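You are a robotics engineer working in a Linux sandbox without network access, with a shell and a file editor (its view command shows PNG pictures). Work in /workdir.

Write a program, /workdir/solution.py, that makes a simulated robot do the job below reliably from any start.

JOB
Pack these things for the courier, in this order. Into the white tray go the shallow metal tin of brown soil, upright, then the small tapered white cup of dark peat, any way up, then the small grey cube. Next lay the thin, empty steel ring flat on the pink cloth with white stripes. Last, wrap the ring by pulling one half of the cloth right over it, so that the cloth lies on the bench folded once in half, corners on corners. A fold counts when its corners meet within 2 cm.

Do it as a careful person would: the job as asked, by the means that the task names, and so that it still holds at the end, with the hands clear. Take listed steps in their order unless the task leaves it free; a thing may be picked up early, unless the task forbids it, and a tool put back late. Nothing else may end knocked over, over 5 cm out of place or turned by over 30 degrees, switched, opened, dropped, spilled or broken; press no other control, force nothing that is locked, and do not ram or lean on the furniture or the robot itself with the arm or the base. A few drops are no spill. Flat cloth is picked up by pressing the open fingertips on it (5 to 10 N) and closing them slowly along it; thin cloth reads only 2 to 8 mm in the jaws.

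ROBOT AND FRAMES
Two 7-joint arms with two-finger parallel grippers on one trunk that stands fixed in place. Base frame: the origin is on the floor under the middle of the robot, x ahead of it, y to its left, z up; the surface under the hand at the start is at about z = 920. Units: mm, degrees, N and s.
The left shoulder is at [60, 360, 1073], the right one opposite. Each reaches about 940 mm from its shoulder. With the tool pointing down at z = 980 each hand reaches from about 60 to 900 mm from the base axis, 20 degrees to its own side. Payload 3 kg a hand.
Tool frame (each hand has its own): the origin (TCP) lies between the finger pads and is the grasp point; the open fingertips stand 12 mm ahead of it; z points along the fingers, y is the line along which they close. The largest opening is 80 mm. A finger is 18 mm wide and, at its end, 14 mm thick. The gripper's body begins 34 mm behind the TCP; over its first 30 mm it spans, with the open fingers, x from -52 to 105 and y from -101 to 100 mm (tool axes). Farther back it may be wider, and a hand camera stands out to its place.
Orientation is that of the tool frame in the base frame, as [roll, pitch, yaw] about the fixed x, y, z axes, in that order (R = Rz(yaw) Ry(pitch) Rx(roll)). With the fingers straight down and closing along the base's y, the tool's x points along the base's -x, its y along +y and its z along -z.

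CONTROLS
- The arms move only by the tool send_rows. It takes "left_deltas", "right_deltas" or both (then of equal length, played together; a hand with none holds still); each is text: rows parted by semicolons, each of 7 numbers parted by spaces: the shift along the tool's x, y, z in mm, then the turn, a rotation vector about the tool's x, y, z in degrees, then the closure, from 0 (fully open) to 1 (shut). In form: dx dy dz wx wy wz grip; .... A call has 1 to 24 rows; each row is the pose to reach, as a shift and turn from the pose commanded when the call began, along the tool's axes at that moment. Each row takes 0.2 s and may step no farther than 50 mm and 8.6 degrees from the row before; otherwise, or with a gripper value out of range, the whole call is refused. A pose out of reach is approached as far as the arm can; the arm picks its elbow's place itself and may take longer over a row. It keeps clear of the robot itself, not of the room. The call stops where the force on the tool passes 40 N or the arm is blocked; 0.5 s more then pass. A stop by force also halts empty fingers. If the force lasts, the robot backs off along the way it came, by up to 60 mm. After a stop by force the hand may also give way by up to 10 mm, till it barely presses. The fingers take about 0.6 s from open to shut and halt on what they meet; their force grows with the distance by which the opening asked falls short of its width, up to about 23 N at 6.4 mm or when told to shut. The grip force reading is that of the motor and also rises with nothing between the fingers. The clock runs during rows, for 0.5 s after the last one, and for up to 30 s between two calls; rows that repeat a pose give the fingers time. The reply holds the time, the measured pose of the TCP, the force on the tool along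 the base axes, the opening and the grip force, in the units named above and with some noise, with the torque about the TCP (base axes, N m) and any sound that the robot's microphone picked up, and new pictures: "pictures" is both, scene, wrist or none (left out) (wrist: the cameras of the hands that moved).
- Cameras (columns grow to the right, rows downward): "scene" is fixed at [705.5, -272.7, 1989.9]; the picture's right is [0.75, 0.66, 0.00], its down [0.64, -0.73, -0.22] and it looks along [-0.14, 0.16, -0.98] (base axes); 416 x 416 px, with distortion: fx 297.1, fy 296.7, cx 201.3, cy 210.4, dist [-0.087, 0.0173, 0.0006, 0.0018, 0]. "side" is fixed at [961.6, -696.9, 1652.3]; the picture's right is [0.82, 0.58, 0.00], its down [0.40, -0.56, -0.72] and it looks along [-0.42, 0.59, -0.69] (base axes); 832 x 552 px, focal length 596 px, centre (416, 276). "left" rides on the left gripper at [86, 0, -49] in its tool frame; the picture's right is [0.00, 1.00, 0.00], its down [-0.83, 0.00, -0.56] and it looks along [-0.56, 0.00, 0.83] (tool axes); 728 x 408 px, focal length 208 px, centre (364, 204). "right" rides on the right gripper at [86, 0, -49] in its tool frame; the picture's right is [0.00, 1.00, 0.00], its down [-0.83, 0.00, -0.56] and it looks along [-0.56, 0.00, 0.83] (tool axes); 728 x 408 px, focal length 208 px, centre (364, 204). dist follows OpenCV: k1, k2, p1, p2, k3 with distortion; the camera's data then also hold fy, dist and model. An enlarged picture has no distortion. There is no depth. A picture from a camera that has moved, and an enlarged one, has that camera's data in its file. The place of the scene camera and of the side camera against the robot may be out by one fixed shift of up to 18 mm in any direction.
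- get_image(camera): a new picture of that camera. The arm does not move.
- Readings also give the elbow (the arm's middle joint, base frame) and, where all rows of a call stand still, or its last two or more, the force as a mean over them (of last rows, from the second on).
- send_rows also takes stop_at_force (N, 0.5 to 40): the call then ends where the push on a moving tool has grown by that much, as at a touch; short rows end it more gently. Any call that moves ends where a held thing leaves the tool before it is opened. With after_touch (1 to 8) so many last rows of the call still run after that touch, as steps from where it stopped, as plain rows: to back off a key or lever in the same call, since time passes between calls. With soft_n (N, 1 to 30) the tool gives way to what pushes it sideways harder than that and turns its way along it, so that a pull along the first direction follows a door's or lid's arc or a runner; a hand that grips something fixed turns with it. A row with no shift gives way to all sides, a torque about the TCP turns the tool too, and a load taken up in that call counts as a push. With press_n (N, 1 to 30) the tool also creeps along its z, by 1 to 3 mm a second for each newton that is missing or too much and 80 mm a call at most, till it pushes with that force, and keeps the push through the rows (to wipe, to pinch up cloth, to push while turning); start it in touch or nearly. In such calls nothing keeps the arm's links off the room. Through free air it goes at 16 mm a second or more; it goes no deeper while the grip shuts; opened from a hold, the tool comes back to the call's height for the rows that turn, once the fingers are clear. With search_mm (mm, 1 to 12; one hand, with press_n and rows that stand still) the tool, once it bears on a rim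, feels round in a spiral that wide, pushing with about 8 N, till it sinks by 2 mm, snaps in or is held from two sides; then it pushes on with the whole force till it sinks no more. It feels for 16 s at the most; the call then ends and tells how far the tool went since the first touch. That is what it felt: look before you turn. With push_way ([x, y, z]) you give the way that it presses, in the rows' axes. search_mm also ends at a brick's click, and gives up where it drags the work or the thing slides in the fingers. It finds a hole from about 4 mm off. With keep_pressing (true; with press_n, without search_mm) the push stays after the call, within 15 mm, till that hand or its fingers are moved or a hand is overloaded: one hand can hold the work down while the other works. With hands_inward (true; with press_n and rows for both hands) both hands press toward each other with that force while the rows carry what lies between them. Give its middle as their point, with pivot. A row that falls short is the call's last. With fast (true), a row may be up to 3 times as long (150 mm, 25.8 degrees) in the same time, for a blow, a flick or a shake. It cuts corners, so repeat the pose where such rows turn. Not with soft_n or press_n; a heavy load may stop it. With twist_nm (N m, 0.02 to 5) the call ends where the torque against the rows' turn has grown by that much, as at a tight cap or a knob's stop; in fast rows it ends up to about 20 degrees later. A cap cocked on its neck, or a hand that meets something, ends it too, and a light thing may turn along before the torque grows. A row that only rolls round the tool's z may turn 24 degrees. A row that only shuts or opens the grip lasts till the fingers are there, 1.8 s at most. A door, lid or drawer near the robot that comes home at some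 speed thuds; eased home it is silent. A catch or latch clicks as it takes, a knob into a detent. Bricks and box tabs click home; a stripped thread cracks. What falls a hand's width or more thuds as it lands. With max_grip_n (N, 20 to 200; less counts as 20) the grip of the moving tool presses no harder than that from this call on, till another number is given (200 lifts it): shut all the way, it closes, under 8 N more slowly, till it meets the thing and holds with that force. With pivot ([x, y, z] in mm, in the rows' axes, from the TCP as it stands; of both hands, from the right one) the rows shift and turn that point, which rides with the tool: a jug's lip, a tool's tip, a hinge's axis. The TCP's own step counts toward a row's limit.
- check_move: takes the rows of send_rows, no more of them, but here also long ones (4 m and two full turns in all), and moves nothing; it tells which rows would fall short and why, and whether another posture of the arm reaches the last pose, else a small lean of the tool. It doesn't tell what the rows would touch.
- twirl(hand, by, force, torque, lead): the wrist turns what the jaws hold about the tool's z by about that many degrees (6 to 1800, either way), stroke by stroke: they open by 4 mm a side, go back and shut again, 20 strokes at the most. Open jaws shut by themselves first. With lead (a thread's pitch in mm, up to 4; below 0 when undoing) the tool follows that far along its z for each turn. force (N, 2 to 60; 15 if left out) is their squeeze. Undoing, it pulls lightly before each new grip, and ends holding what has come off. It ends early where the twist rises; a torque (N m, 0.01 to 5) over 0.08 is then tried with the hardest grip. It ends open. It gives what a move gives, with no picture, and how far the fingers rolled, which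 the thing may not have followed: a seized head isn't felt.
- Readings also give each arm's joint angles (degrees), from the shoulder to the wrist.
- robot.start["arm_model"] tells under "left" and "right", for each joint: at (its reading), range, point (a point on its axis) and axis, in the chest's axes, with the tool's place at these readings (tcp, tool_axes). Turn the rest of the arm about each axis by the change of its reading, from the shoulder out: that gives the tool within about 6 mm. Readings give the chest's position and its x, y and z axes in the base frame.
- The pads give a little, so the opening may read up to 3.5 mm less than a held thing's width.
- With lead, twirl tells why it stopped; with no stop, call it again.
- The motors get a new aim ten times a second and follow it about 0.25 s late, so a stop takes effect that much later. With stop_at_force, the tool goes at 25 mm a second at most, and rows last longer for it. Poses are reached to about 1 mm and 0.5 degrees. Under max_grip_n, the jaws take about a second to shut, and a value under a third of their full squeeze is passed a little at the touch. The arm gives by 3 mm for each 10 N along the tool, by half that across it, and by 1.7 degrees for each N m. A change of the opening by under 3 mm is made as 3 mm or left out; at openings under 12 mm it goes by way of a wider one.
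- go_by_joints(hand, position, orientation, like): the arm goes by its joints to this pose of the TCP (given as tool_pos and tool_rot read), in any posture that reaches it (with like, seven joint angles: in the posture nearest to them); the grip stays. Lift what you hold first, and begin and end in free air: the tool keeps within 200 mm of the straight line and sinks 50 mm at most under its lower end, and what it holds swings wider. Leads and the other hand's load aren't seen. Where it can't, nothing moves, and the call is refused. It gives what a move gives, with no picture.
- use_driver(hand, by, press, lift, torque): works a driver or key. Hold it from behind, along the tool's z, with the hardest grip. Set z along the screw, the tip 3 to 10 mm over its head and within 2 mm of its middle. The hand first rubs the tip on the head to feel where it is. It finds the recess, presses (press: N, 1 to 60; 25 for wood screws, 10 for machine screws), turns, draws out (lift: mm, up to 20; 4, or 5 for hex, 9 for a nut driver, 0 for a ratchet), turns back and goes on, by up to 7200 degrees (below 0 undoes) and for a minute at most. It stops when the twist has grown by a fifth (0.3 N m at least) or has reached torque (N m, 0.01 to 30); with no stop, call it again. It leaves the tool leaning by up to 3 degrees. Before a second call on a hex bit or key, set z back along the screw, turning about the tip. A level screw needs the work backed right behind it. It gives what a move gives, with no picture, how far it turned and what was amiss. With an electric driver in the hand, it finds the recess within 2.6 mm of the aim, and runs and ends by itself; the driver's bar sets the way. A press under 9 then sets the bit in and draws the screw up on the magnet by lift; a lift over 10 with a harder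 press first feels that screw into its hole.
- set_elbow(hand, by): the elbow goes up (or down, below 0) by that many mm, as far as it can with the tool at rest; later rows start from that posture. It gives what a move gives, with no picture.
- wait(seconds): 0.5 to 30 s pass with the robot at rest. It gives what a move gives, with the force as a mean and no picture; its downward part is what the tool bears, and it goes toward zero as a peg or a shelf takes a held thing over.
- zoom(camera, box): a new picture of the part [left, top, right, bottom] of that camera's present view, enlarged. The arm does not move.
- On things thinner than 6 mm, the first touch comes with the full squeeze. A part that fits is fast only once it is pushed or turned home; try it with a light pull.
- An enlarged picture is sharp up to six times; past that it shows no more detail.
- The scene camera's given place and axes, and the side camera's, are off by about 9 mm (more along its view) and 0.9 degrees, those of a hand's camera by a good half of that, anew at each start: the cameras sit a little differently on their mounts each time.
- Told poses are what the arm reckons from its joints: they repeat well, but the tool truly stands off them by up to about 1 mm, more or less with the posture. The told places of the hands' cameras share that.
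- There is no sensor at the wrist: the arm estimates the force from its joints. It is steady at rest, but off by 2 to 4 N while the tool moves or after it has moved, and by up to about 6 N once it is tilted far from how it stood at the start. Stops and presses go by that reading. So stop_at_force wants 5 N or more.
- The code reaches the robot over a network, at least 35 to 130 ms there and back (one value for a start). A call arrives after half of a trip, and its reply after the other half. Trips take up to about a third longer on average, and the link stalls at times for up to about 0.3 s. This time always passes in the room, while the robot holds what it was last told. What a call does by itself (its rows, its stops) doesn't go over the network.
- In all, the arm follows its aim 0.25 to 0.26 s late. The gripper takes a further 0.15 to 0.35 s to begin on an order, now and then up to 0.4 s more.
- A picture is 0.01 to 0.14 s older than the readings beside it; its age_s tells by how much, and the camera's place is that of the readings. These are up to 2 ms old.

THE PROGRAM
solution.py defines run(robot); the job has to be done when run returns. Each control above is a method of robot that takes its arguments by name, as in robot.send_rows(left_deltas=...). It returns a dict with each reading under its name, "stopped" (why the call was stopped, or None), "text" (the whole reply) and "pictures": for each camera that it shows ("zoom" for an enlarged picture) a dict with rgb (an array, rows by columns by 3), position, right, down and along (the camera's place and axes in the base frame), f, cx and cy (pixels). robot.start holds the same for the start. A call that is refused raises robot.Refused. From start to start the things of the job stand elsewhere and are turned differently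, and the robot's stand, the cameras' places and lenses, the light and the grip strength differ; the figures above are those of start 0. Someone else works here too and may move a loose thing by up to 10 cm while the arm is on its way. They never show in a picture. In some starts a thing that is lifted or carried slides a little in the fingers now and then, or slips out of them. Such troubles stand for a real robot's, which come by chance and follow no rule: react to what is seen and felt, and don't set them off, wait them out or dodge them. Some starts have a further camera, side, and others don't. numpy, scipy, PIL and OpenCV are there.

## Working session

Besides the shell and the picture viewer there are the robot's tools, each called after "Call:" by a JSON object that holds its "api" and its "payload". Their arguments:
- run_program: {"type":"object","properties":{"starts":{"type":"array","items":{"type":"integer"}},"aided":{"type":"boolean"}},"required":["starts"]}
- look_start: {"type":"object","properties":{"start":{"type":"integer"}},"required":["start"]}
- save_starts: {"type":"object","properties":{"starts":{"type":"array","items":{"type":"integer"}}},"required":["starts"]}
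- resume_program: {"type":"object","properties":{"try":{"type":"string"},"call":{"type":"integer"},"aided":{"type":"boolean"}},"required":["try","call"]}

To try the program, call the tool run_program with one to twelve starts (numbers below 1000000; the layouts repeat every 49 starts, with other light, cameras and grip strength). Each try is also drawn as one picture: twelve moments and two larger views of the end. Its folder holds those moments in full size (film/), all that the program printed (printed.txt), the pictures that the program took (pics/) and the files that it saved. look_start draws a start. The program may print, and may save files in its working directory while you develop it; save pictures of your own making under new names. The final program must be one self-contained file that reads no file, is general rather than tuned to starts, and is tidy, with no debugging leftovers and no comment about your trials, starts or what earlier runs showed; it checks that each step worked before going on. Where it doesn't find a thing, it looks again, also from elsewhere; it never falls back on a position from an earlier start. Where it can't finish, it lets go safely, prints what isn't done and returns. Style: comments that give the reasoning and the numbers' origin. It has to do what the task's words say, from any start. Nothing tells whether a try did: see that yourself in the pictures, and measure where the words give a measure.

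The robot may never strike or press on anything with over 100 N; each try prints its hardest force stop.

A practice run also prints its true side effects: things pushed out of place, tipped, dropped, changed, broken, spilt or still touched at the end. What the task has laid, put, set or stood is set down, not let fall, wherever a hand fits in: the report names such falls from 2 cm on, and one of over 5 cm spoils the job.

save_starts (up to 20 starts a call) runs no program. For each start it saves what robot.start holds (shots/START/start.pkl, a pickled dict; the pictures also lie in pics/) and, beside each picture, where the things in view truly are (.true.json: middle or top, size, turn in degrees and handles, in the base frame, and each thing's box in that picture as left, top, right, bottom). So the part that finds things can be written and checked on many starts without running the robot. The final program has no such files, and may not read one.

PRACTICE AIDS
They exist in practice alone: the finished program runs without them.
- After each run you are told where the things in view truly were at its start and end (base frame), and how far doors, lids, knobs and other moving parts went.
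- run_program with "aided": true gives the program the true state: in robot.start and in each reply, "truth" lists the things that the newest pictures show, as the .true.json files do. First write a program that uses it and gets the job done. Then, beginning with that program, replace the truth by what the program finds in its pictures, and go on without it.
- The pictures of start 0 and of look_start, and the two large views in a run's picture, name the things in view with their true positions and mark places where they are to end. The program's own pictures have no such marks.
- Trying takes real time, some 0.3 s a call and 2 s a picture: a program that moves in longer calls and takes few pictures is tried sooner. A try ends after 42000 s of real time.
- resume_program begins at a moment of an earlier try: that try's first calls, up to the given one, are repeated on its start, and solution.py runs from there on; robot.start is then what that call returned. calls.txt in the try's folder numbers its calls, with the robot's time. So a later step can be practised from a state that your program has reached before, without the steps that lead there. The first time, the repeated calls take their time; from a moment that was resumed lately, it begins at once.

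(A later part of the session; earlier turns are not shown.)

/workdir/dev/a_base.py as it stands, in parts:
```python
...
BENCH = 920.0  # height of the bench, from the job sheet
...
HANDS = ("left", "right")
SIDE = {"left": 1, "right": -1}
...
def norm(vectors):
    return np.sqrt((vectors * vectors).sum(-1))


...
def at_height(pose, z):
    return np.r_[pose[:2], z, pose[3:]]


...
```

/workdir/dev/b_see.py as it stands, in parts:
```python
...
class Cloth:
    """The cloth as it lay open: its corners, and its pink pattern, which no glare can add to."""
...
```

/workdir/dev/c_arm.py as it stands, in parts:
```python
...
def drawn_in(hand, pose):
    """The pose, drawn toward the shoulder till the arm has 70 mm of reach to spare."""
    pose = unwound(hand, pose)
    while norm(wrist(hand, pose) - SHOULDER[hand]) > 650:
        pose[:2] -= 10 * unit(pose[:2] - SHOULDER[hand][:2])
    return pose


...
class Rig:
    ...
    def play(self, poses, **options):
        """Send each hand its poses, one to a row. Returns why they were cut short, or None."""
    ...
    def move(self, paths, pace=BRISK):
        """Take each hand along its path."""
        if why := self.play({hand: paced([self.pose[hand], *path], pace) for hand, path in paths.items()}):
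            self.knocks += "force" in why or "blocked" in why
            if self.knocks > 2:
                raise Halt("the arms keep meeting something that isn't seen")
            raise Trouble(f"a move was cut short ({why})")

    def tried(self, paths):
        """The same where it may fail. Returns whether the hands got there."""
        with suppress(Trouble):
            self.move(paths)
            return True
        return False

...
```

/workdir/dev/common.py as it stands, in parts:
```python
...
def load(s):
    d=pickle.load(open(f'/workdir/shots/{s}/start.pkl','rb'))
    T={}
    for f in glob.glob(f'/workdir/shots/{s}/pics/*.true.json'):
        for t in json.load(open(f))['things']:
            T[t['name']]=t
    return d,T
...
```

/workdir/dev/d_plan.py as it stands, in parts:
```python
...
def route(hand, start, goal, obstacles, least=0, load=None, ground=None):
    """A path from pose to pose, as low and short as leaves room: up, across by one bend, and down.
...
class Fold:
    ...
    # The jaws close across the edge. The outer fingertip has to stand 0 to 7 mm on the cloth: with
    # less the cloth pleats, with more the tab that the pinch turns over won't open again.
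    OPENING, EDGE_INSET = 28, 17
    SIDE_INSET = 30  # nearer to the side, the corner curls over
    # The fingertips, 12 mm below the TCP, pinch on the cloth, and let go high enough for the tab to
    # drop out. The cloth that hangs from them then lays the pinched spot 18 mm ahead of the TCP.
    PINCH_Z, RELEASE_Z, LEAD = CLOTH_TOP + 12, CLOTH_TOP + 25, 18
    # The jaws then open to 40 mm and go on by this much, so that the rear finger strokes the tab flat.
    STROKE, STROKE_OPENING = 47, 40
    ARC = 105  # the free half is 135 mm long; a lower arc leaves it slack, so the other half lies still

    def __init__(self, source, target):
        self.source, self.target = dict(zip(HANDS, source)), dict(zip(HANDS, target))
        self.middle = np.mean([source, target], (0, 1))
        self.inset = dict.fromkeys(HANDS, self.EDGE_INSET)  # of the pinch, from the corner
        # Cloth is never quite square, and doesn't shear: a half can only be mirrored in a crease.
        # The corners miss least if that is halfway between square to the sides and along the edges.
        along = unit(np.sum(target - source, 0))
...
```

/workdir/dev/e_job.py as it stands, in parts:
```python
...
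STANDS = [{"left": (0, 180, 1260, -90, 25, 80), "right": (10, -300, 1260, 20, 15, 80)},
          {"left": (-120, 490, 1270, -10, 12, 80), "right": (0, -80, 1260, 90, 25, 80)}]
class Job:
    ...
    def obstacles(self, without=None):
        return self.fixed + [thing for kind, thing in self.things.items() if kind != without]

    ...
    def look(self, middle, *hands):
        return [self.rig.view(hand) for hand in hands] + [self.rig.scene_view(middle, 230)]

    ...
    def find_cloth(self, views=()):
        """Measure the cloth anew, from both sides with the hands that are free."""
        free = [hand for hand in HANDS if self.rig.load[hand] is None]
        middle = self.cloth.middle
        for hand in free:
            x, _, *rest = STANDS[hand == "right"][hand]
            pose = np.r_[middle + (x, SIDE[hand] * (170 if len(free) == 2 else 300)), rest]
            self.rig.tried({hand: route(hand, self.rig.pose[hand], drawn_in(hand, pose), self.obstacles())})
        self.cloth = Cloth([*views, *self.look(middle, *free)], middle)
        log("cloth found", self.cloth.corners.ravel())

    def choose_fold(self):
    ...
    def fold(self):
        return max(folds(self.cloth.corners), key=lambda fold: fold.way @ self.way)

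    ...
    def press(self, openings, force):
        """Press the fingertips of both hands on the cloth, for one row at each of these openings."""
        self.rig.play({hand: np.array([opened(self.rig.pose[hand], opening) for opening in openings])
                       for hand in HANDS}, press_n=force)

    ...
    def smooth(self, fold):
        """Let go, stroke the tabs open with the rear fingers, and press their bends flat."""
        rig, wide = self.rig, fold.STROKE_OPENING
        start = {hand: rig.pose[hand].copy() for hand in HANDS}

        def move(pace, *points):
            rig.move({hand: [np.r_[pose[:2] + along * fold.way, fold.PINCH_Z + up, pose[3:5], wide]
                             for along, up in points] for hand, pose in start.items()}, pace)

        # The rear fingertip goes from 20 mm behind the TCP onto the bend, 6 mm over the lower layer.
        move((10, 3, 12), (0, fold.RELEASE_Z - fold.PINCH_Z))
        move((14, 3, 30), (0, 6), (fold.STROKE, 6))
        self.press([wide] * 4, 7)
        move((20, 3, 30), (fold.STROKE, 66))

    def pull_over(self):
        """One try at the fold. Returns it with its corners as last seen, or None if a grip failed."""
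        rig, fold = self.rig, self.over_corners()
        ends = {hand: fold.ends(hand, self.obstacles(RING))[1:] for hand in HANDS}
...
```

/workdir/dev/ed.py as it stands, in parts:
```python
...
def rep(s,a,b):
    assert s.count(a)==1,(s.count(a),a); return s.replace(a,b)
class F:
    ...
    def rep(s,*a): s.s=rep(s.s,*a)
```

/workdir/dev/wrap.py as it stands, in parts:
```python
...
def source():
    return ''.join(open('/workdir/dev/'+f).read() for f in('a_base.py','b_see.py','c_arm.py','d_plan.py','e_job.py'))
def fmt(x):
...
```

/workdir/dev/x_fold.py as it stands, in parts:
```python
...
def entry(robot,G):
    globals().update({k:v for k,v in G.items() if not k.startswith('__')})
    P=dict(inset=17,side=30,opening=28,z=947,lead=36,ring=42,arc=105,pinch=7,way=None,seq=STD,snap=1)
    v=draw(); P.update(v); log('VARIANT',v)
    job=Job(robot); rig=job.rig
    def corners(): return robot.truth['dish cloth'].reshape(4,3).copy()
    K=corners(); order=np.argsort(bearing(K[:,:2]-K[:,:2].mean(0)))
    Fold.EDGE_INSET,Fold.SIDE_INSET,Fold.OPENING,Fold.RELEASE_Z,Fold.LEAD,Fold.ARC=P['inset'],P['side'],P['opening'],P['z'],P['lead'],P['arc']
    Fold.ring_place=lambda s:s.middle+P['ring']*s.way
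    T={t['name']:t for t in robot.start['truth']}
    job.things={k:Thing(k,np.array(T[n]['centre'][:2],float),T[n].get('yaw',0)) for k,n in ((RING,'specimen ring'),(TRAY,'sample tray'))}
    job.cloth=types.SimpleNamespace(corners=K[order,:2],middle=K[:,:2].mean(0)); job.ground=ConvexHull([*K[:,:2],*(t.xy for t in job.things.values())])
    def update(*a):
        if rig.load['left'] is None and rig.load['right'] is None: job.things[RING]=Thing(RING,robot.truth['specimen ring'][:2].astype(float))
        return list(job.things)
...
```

View /workdir/view/a.png

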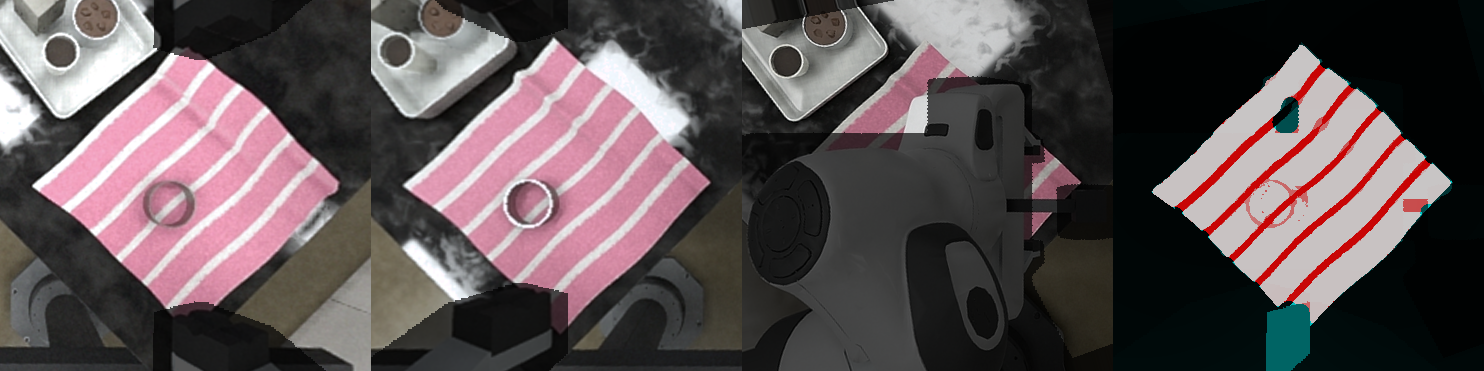

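```bash
cd /workdir/dev; cat rep.py; cat > t_miss.py <<'EOF'
import pickle,glob,re,numpy as np
np.set_printoptions(precision=1,suppress=True,linewidth=220)
rows=[];names=[]
for f in sorted(glob.glob('/workdir/runs/0[3-9]*/log.txt')):
    t=open(f).read()
    if 'over ' not in t or f.split('/')[-2][:3] in('037','038'): continue
    ov=re.findall(r'over (-?[\d.]+) outline',t)[-2:]
    L=re.findall(r'TRUTH dish cloth \[(.*?)\]',t)
    if len(ov)<2 or len(L)<6: continue
    K=np.array(L[-1].split(),float).reshape(4,3); K0=np.array(L[-7 if len(L)>6 else 0].split(),float).reshape(4,3)
    pairs=[(0,3),(1,2)]; out=[]
    for a,b in pairs:
        lo,hi=(a,b) if np.linalg.norm(K[a]-K0[a])<np.linalg.norm(K[b]-K0[b]) else (b,a)
        way=K0[lo,:2]-K0[hi,:2]; way/=np.linalg.norm(way); outw=K[lo,:2]-K[1 if a==0 else 0,:2]; outw-=(outw@way)*way; outw/=np.linalg.norm(outw)
        d=K[hi]-K[lo]; out+=[d[:2]@way,d[:2]@outw,d[2],np.linalg.norm(d)]
    rows.append(out+[float(o) for o in ov]+[way[0]]); names.append(f.split('/')[-2])
A=np.array(rows); print(len(A),'left: along out up miss | right ... | over l r | wayx')
for s,m in(('toward',A[:,-1]<0),('away',A[:,-1]>0)):
    print(s,m.sum()); print(np.percentile(A[m],[0,10,50,90,100],axis=0))
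M=A[:,[3,7]].max(1); print(np.percentile(M,[50,75,90,95,99,100]))
for i in np.argsort(-M)[:8]: print(names[i],A[i])
EOF
python t_miss.py
```

```text
"""Short report on a batch: python rep.py 018"""
import sys,glob,pickle,shutil,numpy as np,os
np.set_printoptions(precision=0,suppress=True,linewidth=200)
for d in sorted(glob.glob('/workdir/runs/%s_*'%sys.argv[1])):
    s=int(d.split('start')[1]); L=open(d+'/log.txt').read().split('\n')
    print('==',s,'(layout %d)'%(s%49),'done',sum(l.startswith('Done') for l in L),'calls',max([0]+[int(l.split()[0][1:]) for l in L if l.startswith('    #')]),[l for l in L if l.startswith('wall')])
    for l in L:
        if l.startswith(('Trying','Not done','Traceback','insets','  over','widths','short','cloth found')) or 'Error' in l or ('stopped' in l and 'force on the tool changed' not in l and 'left the tool' not in l) or 'out of reach' in l:
            if l.startswith('short') and float(l.split()[1])<3: continue
            if l.startswith('widths') and min(eval(l[7:]))>1.4: continue
            print('   ',l.replace('np.float64','')[:170])
    print('    checks failed',sum('check' in l and 'fall short' in l for l in L))
    if os.path.exists(d+'/calls.pkl'):
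        shutil.copy(d+'/calls.pkl','/workdir/data/runs/%s_%d.pkl'%(sys.argv[1],s))
        C=pickle.load(open(d+'/calls.pkl','rb')); K=[t['own_corners'] for c in C for t in c[2].get('truth',[]) if 'own_corners' in t]
        if K:
            K=np.array(K[-1]); P=min([[(0,1),(2,3)],[(0,2),(1,3)],[(0,3),(1,2)]],key=lambda p:sum(np.linalg.norm(K[a]-K[b]) for a,b in p))
            print('    TRUE MISS',[(K[a]-K[b],round(np.linalg.norm(K[a]-K[b]),1)) for a,b in P].__repr__().replace('array','').replace('np.float64',''))
72 left: along out up miss | right ... | over l r | wayx
toward 44
[[-292.1  -11.1   -1.     7.3 -304.3  -11.     0.     6.2  -18.8   -2.9   -1. ]
 [-288.2   -9.     2.     8.7 -303.4   -5.9    0.     8.2   -9.3   -2.    -1. ]
 [  -6.3   -6.2    3.    10.2    3.    -3.9    8.    10.4   -3.4    0.9   -1. ]
 [  -3.1   -4.     5.   288.3    5.2   -0.7   10.7  303.4    4.7    7.1   -0.7]
 [   0.7    2.9    7.   292.2    8.     1.4   13.   304.3    8.7   27.7   -0.7]]
away 28
[[-290.4  -10.6   -8.     6.6 -304.1  -11.     0.     9.    -2.8  -14.6    0.7]
 [-289.2   -8.8   -2.6    8.1 -303.6  -10.9    0.     9.2    0.1   -9.     0.7]
 [   4.2   -5.9    3.    10.6   -4.2   -8.4    3.    11.7    2.5   -5.9    1. ]
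 [   8.2   -0.6    4.3  289.2   -1.3    0.2    4.   303.6    4.5   -0.1    1. ]
 [   9.2    2.1    6.   290.6   -1.2    0.7    5.   304.1    5.7   13.7    1. ]]
[ 11.3  17.7 303.5 304.1 304.2 304.3]
034_start577 [-292.1    2.9    6.   292.2 -304.3   -1.4    0.   304.3    6.6    3.1   -0.7]
040_start784 [-290.6    1.3    1.   290.6 -304.2   -0.7    0.   304.2    3.8    7.4   -0.7]
040_start795 [-288.3   -9.5    0.   288.5 -304.1    0.7    0.   304.1    2.1   -2.9   -0.7]
034_start592 [-288.4   -6.6    0.   288.5 -304.1    0.7    0.   304.1    1.8    4.7   -0.7]
034_start543 [-287.7   -5.9   -4.   287.8 -304.1   -0.7    0.   304.1    1.    -0.5    0.7]
034_start599 [-289.9    2.1   -5.   290.  -304.1   -1.4    0.   304.1    0.8   -0.4    0.7]
033_start501 [-290.4  -10.6   -1.   290.6 -303.8   -1.4    0.   303.8    1.2  -14.6    0.7]
034_start588 [-288.5   -3.2    2.   288.5 -303.5    0.7    0.   303.5    2.6    0.8    0.7]
```

```bash
cd /workdir/dev; python - <<'EOF'
t=open('t_miss.py').read()
t=t.replace("pairs=[(0,3),(1,2)]; out=[]","pairs=min([[(0,3),(1,2)],[(0,1),(3,2)]],key=lambda p:sum(np.linalg.norm(K[a]-K[b]) for a,b in p)); pairs.sort(key=lambda p:-K[p[0],1]); out=[]")
t=t.replace("K[1 if a==0 else 0,:2]","K[:,:2].mean(0)")
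open('t_miss.py','w').write(t)
EOF
python t_miss.py
```

```text
72 left: along out up miss | right ... | over l r | wayx
toward 53
[[-14.3 -11.1   1.    5.  -14.2 -14.8   2.    6.2 -18.8 -14.6  -1. ]
 [ -7.2  -7.9   3.    7.3  -4.9 -11.3   4.    8.3  -9.1  -2.5  -1. ]
 [ -5.2  -5.8   4.    9.4   2.1  -4.8   8.   10.7  -2.8   0.7  -1. ]
 [  3.5  -3.    7.   11.2   5.   -2.1  10.8  14.8   4.4   7.2  -0.7]
 [  5.6  -2.2  10.   18.4   8.   -0.9  13.   17.5   8.7  27.7  -0.7]]
away 19
[[  3.1  -8.9   2.    6.6  -5.3 -11.    2.    9.   -2.8  -9.7   1. ]
 [  4.   -8.8   2.    7.8  -5.2 -10.9   2.8   9.1   0.2  -9.    1. ]
 [  5.2  -6.8   3.   10.1  -3.2  -8.9   4.   10.6   2.6  -7.    1. ]
 [  8.2  -5.6   4.2  11.8  -1.3  -7.9   4.2  11.9   4.7  -4.3   1. ]
 [  9.2  -4.9   6.   12.7  -1.2  -7.8   5.   12.4   5.7  -3.4   1. ]]
[11.2 12.3 14.6 15.8 17.7 18.4]
042_start819 [-14.3 -11.1   3.   18.4  -8.5  -1.3  11.   14.  -18.8  27.7  -0.7]
042_start808 [ -7.2  -3.7   5.    9.5   8.  -11.   11.   17.5  -9.2  20.3  -1. ]
033_start501 [  1.2  -7.1   7.   10.  -14.2  -5.5   8.   17.2   1.2 -14.6  -0.7]
034_start551 [  1.4  -5.7   7.    9.1  -9.3 -10.5   8.   16.2   2.8   0.9  -0.7]
034_start539 [ -0.   -4.2  10.   10.9  -5.6 -12.8   7.   15.6   4.3   1.   -0.7]
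033_start490 [  4.2  -2.9  10.   11.2   3.6 -14.8   2.   15.4   3.2  13.7  -0.7]
034_start577 [ 4.9 -2.2  5.   7.3 -1.5 -9.9 11.  14.9  6.6  3.1 -0.7]
040_start796 [ -1.4  -2.8   6.    6.8  -4.8 -13.5   3.   14.6   1.7  -1.9  -0.7]
```

```bash
cd /workdir/dev; mkdir -p ../data/bak042; cp a_base.py b_see.py c_arm.py d_plan.py e_job.py ../data/bak042/; PYTHONPATH=. python - <<'EOF'
from ed import F
with F('e_job.py') as f:
    f.rep('''        """Measure the cloth anew, from both sides with the hands that are free."""
        free = [hand for hand in HANDS if self.rig.load[hand] is None]
        middle = self.cloth.middle
        for hand in free:
            x, _, *rest = STANDS[hand == "right"][hand]
            pose = np.r_[middle + (x, SIDE[hand] * (170 if len(free) == 2 else 300)), rest]
            self.rig.tried({hand: route(hand, self.rig.pose[hand], drawn_in(hand, pose), self.obstacles())})
        self.cloth = Cloth([*views, *self.look(middle, *free)], middle)
''','''        """Measure the cloth anew, from both sides with the hands that are free."""
        rig, middle = self.rig, self.cloth.middle
        free = [hand for hand in HANDS if rig.load[hand] is None]
        for yaw in (90, 45):  # in any one picture a finger may hide a corner
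            for hand in free:
                pose = np.r_[middle + (0, SIDE[hand] * (170 if len(free) == 2 else 300)), 1260, -SIDE[hand] * yaw, 25, 80]
                rig.tried({hand: route(hand, rig.pose[hand], drawn_in(hand, pose), self.obstacles())})
            views = [*views, *self.look(middle, *free)]
        self.cloth = Cloth(views, middle)
''')
    f.rep('''        def move(pace, *points):
            rig.move({hand: [np.r_[pose[:2] + along * fold.way, fold.PINCH_Z + up, pose[3:5], wide]
                             for along, up in points] for hand, pose in start.items()}, pace)
''','''        def move(pace, *points):
            rig.move({hand: [np.r_[pose[:2] + along * fold.way, fold.PINCH_Z + up, pose[3:5], wide]
                             for along, up in points] for hand, pose in start.items()}, pace)
''')
    f.rep('''        self.press([wide] * 4, 7)
        move((20, 3, 30), (fold.STROKE, 66))
''','''        self.press([wide] * 4, 7)
        # The upper edge lies slack between the hands. They draw it straight as they press.
        rig.play({hand: np.linspace(pose, pose + np.r_[SIDE[hand] * fold.SPREAD * fold.left, 0, 0, 0, 0], 5)[1:]
                  for hand, pose in rig.pose.items()}, press_n=5)
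        rig.move({hand: [at_height(pose, BENCH + 80)] for hand, pose in rig.pose.items()}, (20, 3, 30))
''')
with F('d_plan.py') as f:
    f.rep('''    STROKE, STROKE_OPENING = 47, 40
''','''    STROKE, STROKE_OPENING, SPREAD = 47, 40, 8
''')
EOF
python wrap.py; cat ../solution.py; cat x_rel.py | head -30; grep -n . ../runs/042_start808/calls.txt | tail -14 | cut -c1-120
```

```text
frozen
import sys; sys.path.insert(0,'/workdir/dev'); import wrap
def run(robot): wrap.go(robot)
# release experiments from the top of the arc (run 008, call 79)
import pickle, numpy as np
def entry(variant):
    def run(robot,G):
        globals().update({k:v for k,v in G.items() if not k.startswith('__') and k!='run'})
        C=pickle.load(open('/workdir/data/runs/008_1.pkl','rb'))
        class R: start=C[0][2]
        rig=Rig(R); rig.robot=robot
        for h in HANDS: rig.pose[h][5]=0
        rig.note(robot.start)
        fold=Fold({'left':np.array([659.5,26.6]),'right':np.array([655.8,-273.3])},{'left':np.array([367.,36]),'right':np.array([366.,-267])})
        way=Fold(fold.source,{'left':np.array([357.4,35.5]),'right':np.array([354.4,-265.1])}).way(); fold.way=lambda:way
        def P(h,along,z,op): return fold.pose(h,fold.target[h],along,z,0,op)
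        def down(along,z):
            rig.play({h:steps([rig.pose[h],*fold.arc(fold.pose(h,fold.source[h],18,934,0,0),P(h,along[h],z[h],0),100,180)],STEADY) for h in HANDS})
        def show(tag):
            r=robot.get_image(camera='scene')
            K=np.array([t for t in r['truth'] if 'own_corners' in t][0]['own_corners'])
            log('RESULT',tag,K[3]-K[0],K[2]-K[1])
        variant(rig,P,down,show,robot)
    return run
def both(x): return {h:x for h in('left','right')}
def v1(rig,P,down,show,robot):
    down(both(-33),both(945))
    rig.move({h:[opened(rig.pose[h],32)] for h in HANDS},(10,3,8))
    rig.move({h:[at_height(rig.pose[h],1000)] for h in HANDS},(20,3,8)); show('lifted')
    robot.wait(seconds=2); show('waited')
    rig.move({h:[P(h,-14,975,10),P(h,-14,940,10)] for h in HANDS},(20,3,30))
    rig.play({h:np.tile(rig.pose[h],(4,1)) for h in HANDS},press_n=5); show('pressed')
    rig.move({h:[at_height(rig.pose[h],1000)] for h in HANDS},(20,3,8)); show('after press')
104:104 146.3 s send_rows
105:105 148.7 s send_rows
106:106 148.7 s get_image
107:107 148.8 s get_image
108:108 148.9 s zoom
109:109 151.3 s send_rows
110:110 153.3 s send_rows
111:111 155.2 s send_rows
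112:112 156.6 s send_rows
113:113 158.1 s send_rows
114:114 159.5 s send_rows
115:115 159.6 s get_image
116:116 159.7 s get_image
117:117 159.8 s zoom
```

Call:
{"api": "run_program", "payload": {"starts": [820,821,822,823,833,834,835,837,844,845,849,868], "aided": true}}

```text
start 820: the program ran to its end; ended at 148 s after 104 calls; force stops 0; side effects: none; picture: runs/043_start820/film.png
truly, at the start (base frame, mm): wet soil tin middle [372.0, 377.0, 934.0], turned -27.0 degrees; sample tray middle [633.0, 230.0, 935.0], turned -90.0 degrees; peat crucible middle [406.0, 175.0, 940.0], turned -89.0 degrees; test mortar cube middle [486.0, 175.0, 945.0], turned 165.0 degrees; specimen ring middle [873.0, -50.0, 930.0], turned -71.0 degrees; dish cloth middle [561.0, -71.0, 921.0], its own corners [[405.0, 87.0, 921.0], [403.0, -215.0, 921.0], [707.0, -224.0, 921.0], [709.0, 79.0, 921.0]], 100% lying open; island right side top [650.0, 0.0, 920.0], turned -90.0 degrees; rubber bung middle [793.0, 290.0, 934.0], turned -90.0 degrees; rubber stamp middle [980.0, -70.0, 959.0], turned 0.0 degrees
truly, at the end (base frame, mm): wet soil tin middle [599.0, 217.0, 938.0], turned -42.0 degrees; sample tray middle [633.0, 230.0, 935.0], turned -90.0 degrees; peat crucible middle [663.0, 203.0, 944.0], turned -91.0 degrees; test mortar cube middle [645.0, 278.0, 949.0], turned 90.0 degrees; specimen ring middle [525.0, -68.0, 931.0], turned -69.0 degrees; dish cloth middle [491.0, -72.0, 925.0], its own corners [[416.0, 83.0, 921.0], [417.0, -219.0, 921.0], [416.0, -220.0, 928.0], [420.0, 78.0, 924.0]], 51% lying open; island right side top [650.0, 0.0, 920.0], turned -90.0 degrees; rubber bung middle [793.0, 290.0, 934.0], turned -90.0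 degrees; red clay sample bag middle [920.0, 230.0, 929.0]
truly, parts that move: core cabinet left drawer slides from 0 (shut) to 360 (open) mm: 0 at the start, 0 to 0 on the way, 0 at the end; core cabinet right drawer slides from 0 (shut) to 360 (open) mm: 0 at the start, 0 to 0 on the way, 0 at the end
ok Done: finding the things.
 Done: the tin into the tray.
 Done: the cup into the tray.
 Done: the cube into the tray.
 Done: the ring onto the cloth.
 Done: the fold over the ring.
 Done: the last look at the tray.

start 821: the program ran to its end; ended at 189 s after 138 calls; force stops 0; side effects: none; picture: runs/043_start821/film.png
truly, at the start (base frame, mm): wet soil tin middle [443.0, 220.0, 934.0], turned -90.0 degrees; sample tray middle [613.0, 180.0, 935.0], turned -90.0 degrees; peat crucible middle [410.0, 146.0, 940.0], turned 121.0 degrees; test mortar cube middle [471.0, 290.0, 945.0], turned -90.0 degrees; specimen ring middle [860.0, -58.0, 930.0], turned -88.0 degrees; dish cloth middle [561.0, -121.0, 921.0], its own corners [[405.0, 37.0, 921.0], [403.0, -265.0, 921.0], [707.0, -274.0, 921.0], [709.0, 29.0, 921.0]], 100% lying open; island right side top [650.0, -50.0, 920.0], turned -90.0 degrees; rubber bung middle [773.0, 240.0, 934.0], turned -90.0 degrees
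truly, at the end (base frame, mm): wet soil tin middle [578.0, 167.0, 938.0], turned -15.0 degrees; sample tray middle [613.0, 180.0, 935.0], turned -90.0 degrees; peat crucible middle [645.0, 153.0, 944.0], turned 151.0 degrees; test mortar cube middle [626.0, 229.0, 949.0], turned -89.0 degrees; specimen ring middle [523.0, -117.0, 931.0], turned -90.0 degrees; dish cloth middle [490.0, -120.0, 925.0], its own corners [[417.0, 37.0, 921.0], [416.0, -266.0, 921.0], [412.0, -263.0, 930.0], [424.0, 34.0, 924.0]], 51% lying open; island right side top [650.0, -50.0, 920.0], turned -90.0 degrees; rubber bung middle [773.0, 240.0, 934.0], turned -90.0 degrees; red clay sample bag middle [920.0, 180.0, 929.0]
truly, parts that move: core cabinet left drawer slides from 0 (shut) to 360 (open) mm: 0 at the start, 0 to 0 on the way, 0 at the end; core cabinet right drawer slides from 0 (shut) to 360 (open) mm: 0 at the start, 0 to 0 on the way, 0 at the end
ok Done: finding the things.
 Done: the tin into the tray.
 Done: the cup into the tray.
 Done: the cube into the tray.
 Trying again: a move was cut short (stopped in row 5 (right hand): the held thing left the tool; the commanded pose is now the measured one).
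 Trying again: a move was cut short (stopped in row 5 (right hand): the held thing left the tool; the commanded pose is now the measured one).
 Done: the ring onto the cloth.
 Done: the fold over the ring.
 Done: the last look at the tray.

start 822: the program ran to its end; ended at 158 s after 107 calls; force stops 0; side effects: none; picture: runs/043_start822/film.png
truly, at the start (base frame, mm): wet soil tin middle [527.0, 152.0, 934.0], turned -54.0 degrees; sample tray middle [779.0, 41.0, 935.0], turned -135.0 degrees; peat crucible middle [684.0, 166.0, 940.0], turned 95.0 degrees; test mortar cube middle [668.0, 278.0, 945.0], turned 4.0 degrees; specimen ring middle [621.0, -339.0, 930.0], turned 99.0 degrees; dish cloth middle [523.0, -129.0, 921.0], its own corners [[525.0, 93.0, 921.0], [310.0, -119.0, 921.0], [519.0, -340.0, 921.0], [734.0, -127.0, 921.0]], 100% lying open; island right side top [636.0, -141.0, 920.0], turned -135.0 degrees; rubber stamp middle [820.0, -424.0, 959.0], turned -45.0 degrees
truly, at the end (base frame, mm): wet soil tin middle [745.0, 57.0, 938.0], turned -69.0 degrees; sample tray middle [779.0, 41.0, 935.0], turned -135.0 degrees; peat crucible middle [788.0, -4.0, 944.0], turned -69.0 degrees; test mortar cube middle [821.0, 73.0, 949.0], turned -146.0 degrees; specimen ring middle [500.0, -149.0, 931.0], turned 99.0 degrees; dish cloth middle [479.0, -171.0, 925.0], its own corners [[319.0, -112.0, 927.0], [320.0, -111.0, 921.0], [528.0, -330.0, 921.0], [528.0, -322.0, 924.0]], 51% lying open; island right side top [636.0, -141.0, 920.0], turned -135.0 degrees; rubber bung middle [935.0, -30.0, 934.0], turned -135.0 degrees
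ok Done: finding the things.
 Done: the tin into the tray.
 Done: the cup into the tray.
 Done: the cube into the tray.
 Done: the ring onto the cloth.
 Done: the fold over the ring.
 Done: the last look at the tray.

start 823: the program ran to its end; ended at 157 s after 104 calls; force stops 0; side effects: none; picture: runs/043_start823/film.png
truly, at the start (base frame, mm): wet soil tin middle [469.0, 110.0, 934.0], turned -46.0 degrees; sample tray middle [656.0, 144.0, 935.0], turned 2.0 degrees; peat crucible middle [416.0, -156.0, 940.0], turned 75.0 degrees; test mortar cube middle [492.0, 202.0, 945.0], turned 3.0 degrees; specimen ring middle [826.0, -34.0, 930.0], turned 66.0 degrees; dish cloth middle [611.0, -171.0, 921.0], its own corners [[455.0, -13.0, 921.0], [453.0, -315.0, 921.0], [757.0, -324.0, 921.0], [759.0, -21.0, 921.0]], 100% lying open; island right side top [700.0, -100.0, 920.0], turned -90.0 degrees; rubber bung middle [817.0, 190.0, 934.0], turned -90.0 degrees; red clay sample bag middle [970.0, 130.0, 929.0]
truly, at the end (base frame, mm): wet soil tin middle [645.0, 106.0, 938.0], turned -166.0 degrees; sample tray middle [656.0, 144.0, 935.0], turned 2.0 degrees; peat crucible middle [629.0, 175.0, 944.0], turned 135.0 degrees; test mortar cube middle [704.0, 159.0, 949.0], turned 3.0 degrees; specimen ring middle [575.0, -169.0, 931.0], turned 68.0 degrees; dish cloth middle [539.0, -171.0, 925.0], its own corners [[462.0, -16.0, 921.0], [467.0, -318.0, 921.0], [469.0, -320.0, 930.0], [465.0, -24.0, 925.0]], 51% lying open; island right side top [700.0, -100.0, 920.0], turned -90.0 degrees; rubber bung middle [817.0, 190.0, 934.0], turned -90.0 degrees; red clay sample bag middle [970.0, 130.0, 929.0]
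truly, parts that move: core cabinet left drawer slides from 0 (shut) to 360 (open) mm: 0 at the start, 0 to 0 on the way, 0 at the end; core cabinet right drawer slides from 0 (shut) to 360 (open) mm: 0 at the start, 0 to 0 on the way, 0 at the end
ok Done: finding the things.
 Done: the tin into the tray.
 Done: the cup into the tray.
 Done: the cube into the tray.
 Done: the ring onto the cloth.
 Done: the fold over the ring.
 Done: the last look at the tray.

start 833: the program ran to its end; ended at 151 s after 104 calls; force stops 0; side effects: none; picture: runs/043_start833/film.png
truly, at the start (base frame, mm): wet soil tin middle [763.0, 356.0, 934.0], turned -86.0 degrees; sample tray middle [783.0, 69.0, 935.0], turned 133.0 degrees; peat crucible middle [462.0, 81.0, 940.0], turned 16.0 degrees; test mortar cube middle [701.0, 192.0, 945.0], turned 165.0 degrees; specimen ring middle [659.0, -436.0, 930.0], turned -85.0 degrees; dish cloth middle [523.0, -129.0, 921.0], its own corners [[525.0, 93.0, 921.0], [310.0, -119.0, 921.0], [519.0, -340.0, 921.0], [734.0, -127.0, 921.0]], 100% lying open; island right side top [636.0, -141.0, 920.0], turned -135.0 degrees; rubber stamp middle [820.0, -424.0, 959.0], turned -45.0 degrees; rubber bung middle [920.0, -15.0, 934.0], turned -135.0 degrees
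truly, at the end (base frame, mm): wet soil tin middle [748.0, 52.0, 938.0], turned 5.0 degrees; sample tray middle [783.0, 69.0, 935.0], turned 133.0 degrees; peat crucible middle [788.0, 107.0, 944.0], turned 92.0 degrees; test mortar cube middle [824.0, 42.0, 949.0], turned 134.0 degrees; specimen ring middle [502.0, -149.0, 931.0], turned -85.0 degrees; dish cloth middle [481.0, -170.0, 925.0], its own corners [[321.0, -112.0, 930.0], [320.0, -112.0, 921.0], [529.0, -330.0, 921.0], [530.0, -320.0, 924.0]], 52% lying open; island right side top [636.0, -141.0, 920.0], turned -135.0 degrees; rubber bung middle [920.0, -15.0, 934.0], turned -135.0 degrees
ok Done: finding the things.
 Done: the tin into the tray.
 Done: the cup into the tray.
 Done: the cube into the tray.
 Done: the ring onto the cloth.
 Done: the fold over the ring.
 Done: the last look at the tray.

start 834: the program ran to its end; ended at 163 s after 105 calls; force stops 0; side effects: none; picture: runs/043_start834/film.png
truly, at the start (base frame, mm): wet soil tin middle [386.0, 203.0, 934.0], turned 9.0 degrees; sample tray middle [569.0, 159.0, 935.0], turned 4.0 degrees; peat crucible middle [416.0, 130.0, 940.0], turned 168.0 degrees; test mortar cube middle [422.0, 290.0, 945.0], turned -90.0 degrees; specimen ring middle [817.0, 20.0, 930.0], turned -51.0 degrees; dish cloth middle [511.0, -121.0, 921.0], its own corners [[355.0, 37.0, 921.0], [353.0, -265.0, 921.0], [657.0, -274.0, 921.0], [659.0, 29.0, 921.0]], 100% lying open; island right side top [600.0, -50.0, 920.0], turned -90.0 degrees; rubber bung middle [725.0, 240.0, 934.0], turned -90.0 degrees; red clay sample bag middle [870.0, 180.0, 929.0]
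truly, at the end (base frame, mm): wet soil tin middle [569.0, 126.0, 938.0], turned 9.0 degrees; sample tray middle [569.0, 159.0, 935.0], turned 4.0 degrees; peat crucible middle [543.0, 194.0, 944.0], turned 123.0 degrees; test mortar cube middle [616.0, 181.0, 949.0], turned 15.0 degrees; specimen ring middle [542.0, -121.0, 931.0], turned -55.0 degrees; dish cloth middle [572.0, -123.0, 925.0], its own corners [[652.0, 28.0, 923.0], [639.0, -270.0, 924.0], [644.0, -272.0, 921.0], [647.0, 29.0, 921.0]], 51% lying open; island right side top [600.0, -50.0, 920.0], turned -90.0 degrees; rubber bung middle [725.0, 240.0, 934.0], turned -90.0 degrees; red clay sample bag middle [870.0, 180.0, 929.0]
truly, parts that move: core cabinet left drawer slides from 0 (shut) to 360 (open) mm: 0 at the start, 0 to 0 on the way, 0 at the end; core cabinet right drawer slides from 0 (shut) to 360 (open) mm: 0 at the start, 0 to 0 on the way, 0 at the end
ok Done: finding the things.
 Done: the tin into the tray.
 Done: the cup into the tray.
 Done: the cube into the tray.
 Done: the ring onto the cloth.
 Done: the fold over the ring.
 Done: the last look at the tray.

start 835: the program ran to its end; ended at 192 s after 140 calls; force stops 0; side effects: none; picture: runs/043_start835/film.png
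truly, at the start (base frame, mm): wet soil tin middle [383.0, 345.0, 934.0], turned -64.0 degrees; sample tray middle [600.0, 225.0, 935.0], turned 91.0 degrees; peat crucible middle [445.0, 141.0, 940.0], turned -140.0 degrees; test mortar cube middle [394.0, 232.0, 945.0], turned 12.0 degrees; specimen ring middle [849.0, -76.0, 930.0], turned -34.0 degrees; dish cloth middle [561.0, -71.0, 921.0], its own corners [[405.0, 88.0, 921.0], [403.0, -215.0, 921.0], [707.0, -223.0, 921.0], [709.0, 79.0, 921.0]], 100% lying open; island right side top [650.0, 0.0, 920.0], turned -90.0 degrees; rubber bung middle [777.0, 290.0, 934.0], turned -90.0 degrees
truly, at the end (base frame, mm): wet soil tin middle [567.0, 220.0, 938.0], turned -109.0 degrees; sample tray middle [600.0, 225.0, 935.0], turned 91.0 degrees; peat crucible middle [632.0, 199.0, 944.0], turned -124.0 degrees; test mortar cube middle [621.0, 268.0, 949.0], turned 57.0 degrees; specimen ring middle [523.0, -67.0, 931.0], turned -38.0 degrees; dish cloth middle [491.0, -70.0, 925.0], its own corners [[418.0, 88.0, 921.0], [415.0, -215.0, 921.0], [413.0, -214.0, 928.0], [426.0, 84.0, 924.0]], 51% lying open; island right side top [650.0, 0.0, 920.0], turned -90.0 degrees; rubber bung middle [777.0, 290.0, 934.0], turned -90.0 degrees; red clay sample bag middle [920.0, 230.0, 929.0]
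truly, parts that move: core cabinet left drawer slides from 0 (shut) to 360 (open) mm: 0 at the start, 0 to 0 on the way, 0 at the end; core cabinet right drawer slides from 0 (shut) to 360 (open) mm: 0 at the start, 0 to 0 on the way, 0 at the end
ok Done: finding the things.
 Done: the tin into the tray.
 Done: the cup into the tray.
 Done: the cube into the tray.
 Trying again: a move was cut short (stopped in row 5 (right hand): the held thing left the tool; the commanded pose is now the measured one).
 Trying again: a move was cut short (stopped in row 6 (right hand): the held thing left the tool; the commanded pose is now the measured one).
 Done: the ring onto the cloth.
 Done: the fold over the ring.
 Done: the last look at the tray.

start 837: the program ran to its end; ended at 155 s after 111 calls; force stops 0; side effects: none; picture: runs/043_start837/film.png
truly, at the start (base frame, mm): wet soil tin middle [771.0, 296.0, 934.0], turned -168.0 degrees; sample tray middle [779.0, 22.0, 935.0], turned -137.0 degrees; peat crucible middle [656.0, -61.0, 940.0], turned 126.0 degrees; test mortar cube middle [653.0, 192.0, 945.0], turned -163.0 degrees; specimen ring middle [618.0, -486.0, 930.0], turned 2.0 degrees; dish cloth middle [523.0, -199.0, 921.0], its own corners [[525.0, 23.0, 921.0], [310.0, -190.0, 921.0], [519.0, -410.0, 921.0], [734.0, -198.0, 921.0]], 100% lying open; island right side top [636.0, -212.0, 920.0], turned -135.0 degrees
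truly, at the end (base frame, mm): wet soil tin middle [745.0, 39.0, 938.0], turned -168.0 degrees; sample tray middle [779.0, 22.0, 935.0], turned -137.0 degrees; peat crucible middle [784.0, -21.0, 944.0], turned -114.0 degrees; test mortar cube middle [818.0, 38.0, 949.0], turned 17.0 degrees; specimen ring middle [501.0, -219.0, 931.0], turned 7.0 degrees; dish cloth middle [480.0, -241.0, 925.0], its own corners [[321.0, -178.0, 929.0], [320.0, -182.0, 921.0], [528.0, -401.0, 921.0], [525.0, -392.0, 924.0]], 52% lying open; island right side top [636.0, -212.0, 920.0], turned -135.0 degrees; rubber bung middle [936.0, -101.0, 934.0], turned -135.0 degrees
truly, parts that move: core cabinet left drawer slides from 0 (shut) to 360 (open) mm: 0 at the start, 0 to 0 on the way, 0 at the end; core cabinet right drawer slides from 0 (shut) to 360 (open) mm: 0 at the start, 0 to 0 on the way, 0 at the end
ok Done: finding the things.
 Done: the tin into the tray.
 Done: the cup into the tray.
 Done: the cube into the tray.
 Done: the ring onto the cloth.
 Done: the fold over the ring.
 Done: the last look at the tray.

start 844: the program ran to its end; ended at 147 s after 105 calls; force stops 0; side effects: none; picture: runs/043_start844/film.png
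truly, at the start (base frame, mm): wet soil tin middle [756.0, 366.0, 934.0], turned 118.0 degrees; sample tray middle [817.0, 63.0, 935.0], turned 135.0 degrees; peat crucible middle [583.0, 92.0, 940.0], turned -159.0 degrees; test mortar cube middle [713.0, 268.0, 945.0], turned 0.0 degrees; specimen ring middle [836.0, -189.0, 930.0], turned -169.0 degrees; dish cloth middle [523.0, -129.0, 921.0], its own corners [[525.0, 94.0, 921.0], [310.0, -119.0, 921.0], [519.0, -339.0, 921.0], [734.0, -127.0, 921.0]], 100% lying open; island right side top [636.0, -141.0, 920.0], turned -135.0 degrees; rubber stamp middle [820.0, -424.0, 959.0], turned -45.0 degrees; rubber bung middle [938.0, -33.0, 934.0], turned -135.0 degrees; red clay sample bag middle [990.0, -170.0, 929.0]
truly, at the end (base frame, mm): wet soil tin middle [783.0, 49.0, 938.0], turned -137.0 degrees; sample tray middle [817.0, 63.0, 935.0], turned 135.0 degrees; peat crucible middle [820.0, 104.0, 944.0], turned 96.0 degrees; test mortar cube middle [852.0, 44.0, 949.0], turned -16.0 degrees; specimen ring middle [499.0, -147.0, 931.0], turned -165.0 degrees; dish cloth middle [478.0, -173.0, 925.0], its own corners [[316.0, -114.0, 924.0], [320.0, -111.0, 921.0], [529.0, -330.0, 921.0], [529.0, -326.0, 924.0]], 51% lying open; island right side top [636.0, -141.0, 920.0], turned -135.0 degrees; rubber bung middle [938.0, -33.0, 934.0], turned -135.0 degrees
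ok Done: finding the things.
 Done: the tin into the tray.
 Done: the cup into the tray.
 Done: the cube into the tray.
 Done: the ring onto the cloth.
 Done: the fold over the ring.
 Done: the last look at the tray.

start 845: the program ran to its end; ended at 150 s after 104 calls; force stops 0; side effects: none; picture: runs/043_start845/film.png
truly, at the start (base frame, mm): wet soil tin middle [581.0, 191.0, 934.0], turned 154.0 degrees; sample tray middle [760.0, 75.0, 935.0], turned 135.0 degrees; peat crucible middle [496.0, 105.0, 940.0], turned 100.0 degrees; test mortar cube middle [662.0, 325.0, 945.0], turned -38.0 degrees; specimen ring middle [545.0, -333.0, 930.0], turned -16.0 degrees; dish cloth middle [452.0, -129.0, 921.0], its own corners [[455.0, 94.0, 921.0], [239.0, -119.0, 921.0], [448.0, -339.0, 921.0], [664.0, -127.0, 921.0]], 100% lying open; island right side top [566.0, -141.0, 920.0], turned -135.0 degrees; rubber stamp middle [750.0, -424.0, 959.0], turned -45.0 degrees; rubber bung middle [851.0, -16.0, 934.0], turned -135.0 degrees; red clay sample bag middle [920.0, -170.0, 929.0]
truly, at the end (base frame, mm): wet soil tin middle [735.0, 56.0, 938.0], turned -161.0 degrees; sample tray middle [760.0, 75.0, 935.0], turned 135.0 degrees; peat crucible middle [765.0, 117.0, 944.0], turned 175.0 degrees; test mortar cube middle [810.0, 54.0, 949.0], turned -38.0 degrees; specimen ring middle [427.0, -151.0, 931.0], turned -17.0 degrees; dish cloth middle [407.0, -177.0, 925.0], its own corners [[244.0, -122.0, 930.0], [247.0, -118.0, 921.0], [460.0, -332.0, 921.0], [461.0, -329.0, 926.0]], 51% lying open; island right side top [566.0, -141.0, 920.0], turned -135.0 degrees; rubber bung middle [851.0, -16.0, 934.0], turned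 -135.0 degrees
truly, parts that move: core cabinet left drawer slides from 0 (shut) to 360 (open) mm: 0 at the start, 0 to 0 on the way, 0 at the end; core cabinet right drawer slides from 0 (shut) to 360 (open) mm: 0 at the start, 0 to 0 on the way, 0 at the end
ok Done: finding the things.
 Done: the tin into the tray.
 Done: the cup into the tray.
 Done: the cube into the tray.
 Done: the ring onto the cloth.
 Done: the fold over the ring.
 Done: the last look at the tray.

start 849: the program ran to its end; ended at 172 s after 120 calls; force stops 0; side effects: none; picture: runs/043_start849/film.png
truly, at the start (base frame, mm): wet soil tin middle [704.0, 205.0, 934.0], turned 40.0 degrees; sample tray middle [715.0, 12.0, 935.0], turned -47.0 degrees; peat crucible middle [579.0, 120.0, 940.0], turned 12.0 degrees; test mortar cube middle [705.0, 374.0, 945.0], turned -64.0 degrees; specimen ring middle [677.0, -226.0, 930.0], turned -21.0 degrees; dish cloth middle [452.0, -129.0, 921.0], its own corners [[455.0, 94.0, 921.0], [239.0, -119.0, 921.0], [448.0, -339.0, 921.0], [664.0, -127.0, 921.0]], 100% lying open; island right side top [566.0, -141.0, 920.0], turned -135.0 degrees; rubber stamp middle [750.0, -424.0, 959.0], turned -45.0 degrees
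truly, at the end (base frame, mm): wet soil tin middle [688.0, -9.0, 938.0], turned 40.0 degrees; sample tray middle [715.0, 12.0, 935.0], turned -47.0 degrees; peat crucible middle [719.0, 51.0, 944.0], turned 86.0 degrees; test mortar cube middle [765.0, -10.0, 949.0], turned -32.0 degrees; specimen ring middle [431.0, -94.0, 931.0], turned -17.0 degrees; dish cloth middle [405.0, -75.0, 925.0], its own corners [[466.0, 88.0, 921.0], [246.0, -119.0, 921.0], [249.0, -122.0, 927.0], [471.0, 78.0, 924.0]], 51% lying open; island right side top [566.0, -141.0, 920.0], turned -135.0 degrees; rubber bung middle [872.0, -37.0, 934.0], turned -135.0 degrees
truly, parts that move: core cabinet left drawer slides from 0 (shut) to 360 (open) mm: 0 at the start, 0 to 0 on the way, 0 at the end; core cabinet right drawer slides from 0 (shut) to 360 (open) mm: 0 at the start, 0 to 0 on the way, 0 at the end
ok Done: finding the things.
 Done: the tin into the tray.
 Done: the cup into the tray.
 Trying again: a move was cut short (stopped in row 5 (left hand): the held thing left the tool; the commanded pose is now the measured one).
 Done: the cube into the tray.
 Done: the ring onto the cloth.
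 Done: the fold over the ring.
 Done: the last look at the tray.

start 868: the program ran to its end; ended at 142 s after 104 calls; force stops 0; side effects: none; picture: runs/043_start868/film.png
truly, at the start (base frame, mm): wet soil tin middle [624.0, 248.0, 934.0], turned 125.0 degrees; sample tray middle [731.0, 112.0, 935.0], turned -143.0 degrees; peat crucible middle [561.0, 178.0, 940.0], turned 179.0 degrees; test mortar cube middle [724.0, 321.0, 945.0], turned 85.0 degrees; specimen ring middle [713.0, -243.0, 930.0], turned -10.0 degrees; dish cloth middle [523.0, -58.0, 921.0], its own corners [[525.0, 164.0, 921.0], [310.0, -48.0, 921.0], [519.0, -269.0, 921.0], [734.0, -56.0, 921.0]], 100% lying open; island right side top [636.0, -71.0, 920.0], turned -135.0 degrees; rubber stamp middle [820.0, -353.0, 959.0], turned -45.0 degrees; rubber bung middle [887.0, 52.0, 934.0], turned -135.0 degrees
truly, at the end (base frame, mm): wet soil tin middle [741.0, 77.0, 938.0], turned 65.0 degrees; sample tray middle [731.0, 112.0, 935.0], turned -143.0 degrees; peat crucible middle [690.0, 122.0, 944.0], turned 164.0 degrees; test mortar cube middle [761.0, 151.0, 949.0], turned 131.0 degrees; specimen ring middle [500.0, -29.0, 931.0], turned -10.0 degrees; dish cloth middle [476.0, -7.0, 925.0], its own corners [[536.0, 155.0, 921.0], [319.0, -56.0, 921.0], [317.0, -51.0, 927.0], [539.0, 147.0, 924.0]], 51% lying open; island right side top [636.0, -71.0, 920.0], turned -135.0 degrees; rubber bung middle [887.0, 52.0, 934.0], turned -135.0 degrees
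truly, parts that move: core cabinet left drawer slides from 0 (shut) to 360 (open) mm: 0 at the start, 0 to 0 on the way, 0 at the end; core cabinet right drawer slides from 0 (shut) to 360 (open) mm: 0 at the start, 0 to 0 on the way, 0 at the end
ok Done: finding the things.
 Done: the tin into the tray.
 Done: the cup into the tray.
 Done: the cube into the tray.
 Done: the ring onto the cloth.
 Done: the fold over the ring.
 Done: the last look at the tray.
```

```bash
cd /workdir/dev; python rep.py 043 > /tmp/r.txt 2>&1; sed 's/0\[3-9\]\*/043*/' t_miss.py > /tmp/tm.py; python /tmp/tm.py | tail -9
```

```text
[ 9.4 10.3 10.5 11.  11.5 11.6]
043_start849 [-10.9  -2.6   3.   11.6  -4.2  -0.    6.    7.3  -3.6  -4.   -0.7]
043_start833 [-0.7 -0.7  9.   9.1 -8.1 -5.9  3.  10.5 -0.9  0.3 -0.7]
043_start845 [ 5.  -0.7  9.  10.3 -2.9 -1.3  5.   5.9  6.8  4.7 -0.7]
043_start821 [-7.1 -2.7  3.   8.2  4.1 -2.9  9.  10.3 -1.9  5.2 -1. ]
043_start837 [-3.6  2.1  8.   9.  -4.5 -8.4  3.   9.9 -0.1 -0.7 -0.7]
043_start823 [-3.3 -7.9  4.   9.4 -2.   2.   9.   9.4 11.6 -5.  -1. ]
043_start835 [-8.2 -3.5  3.   9.4  2.  -1.   7.   7.3 -2.8 -3.  -1. ]
043_start868 [-7.9 -3.3  3.   9.1  5.  -2.   6.   8.1  2.8 -1.8 -0.7]
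```

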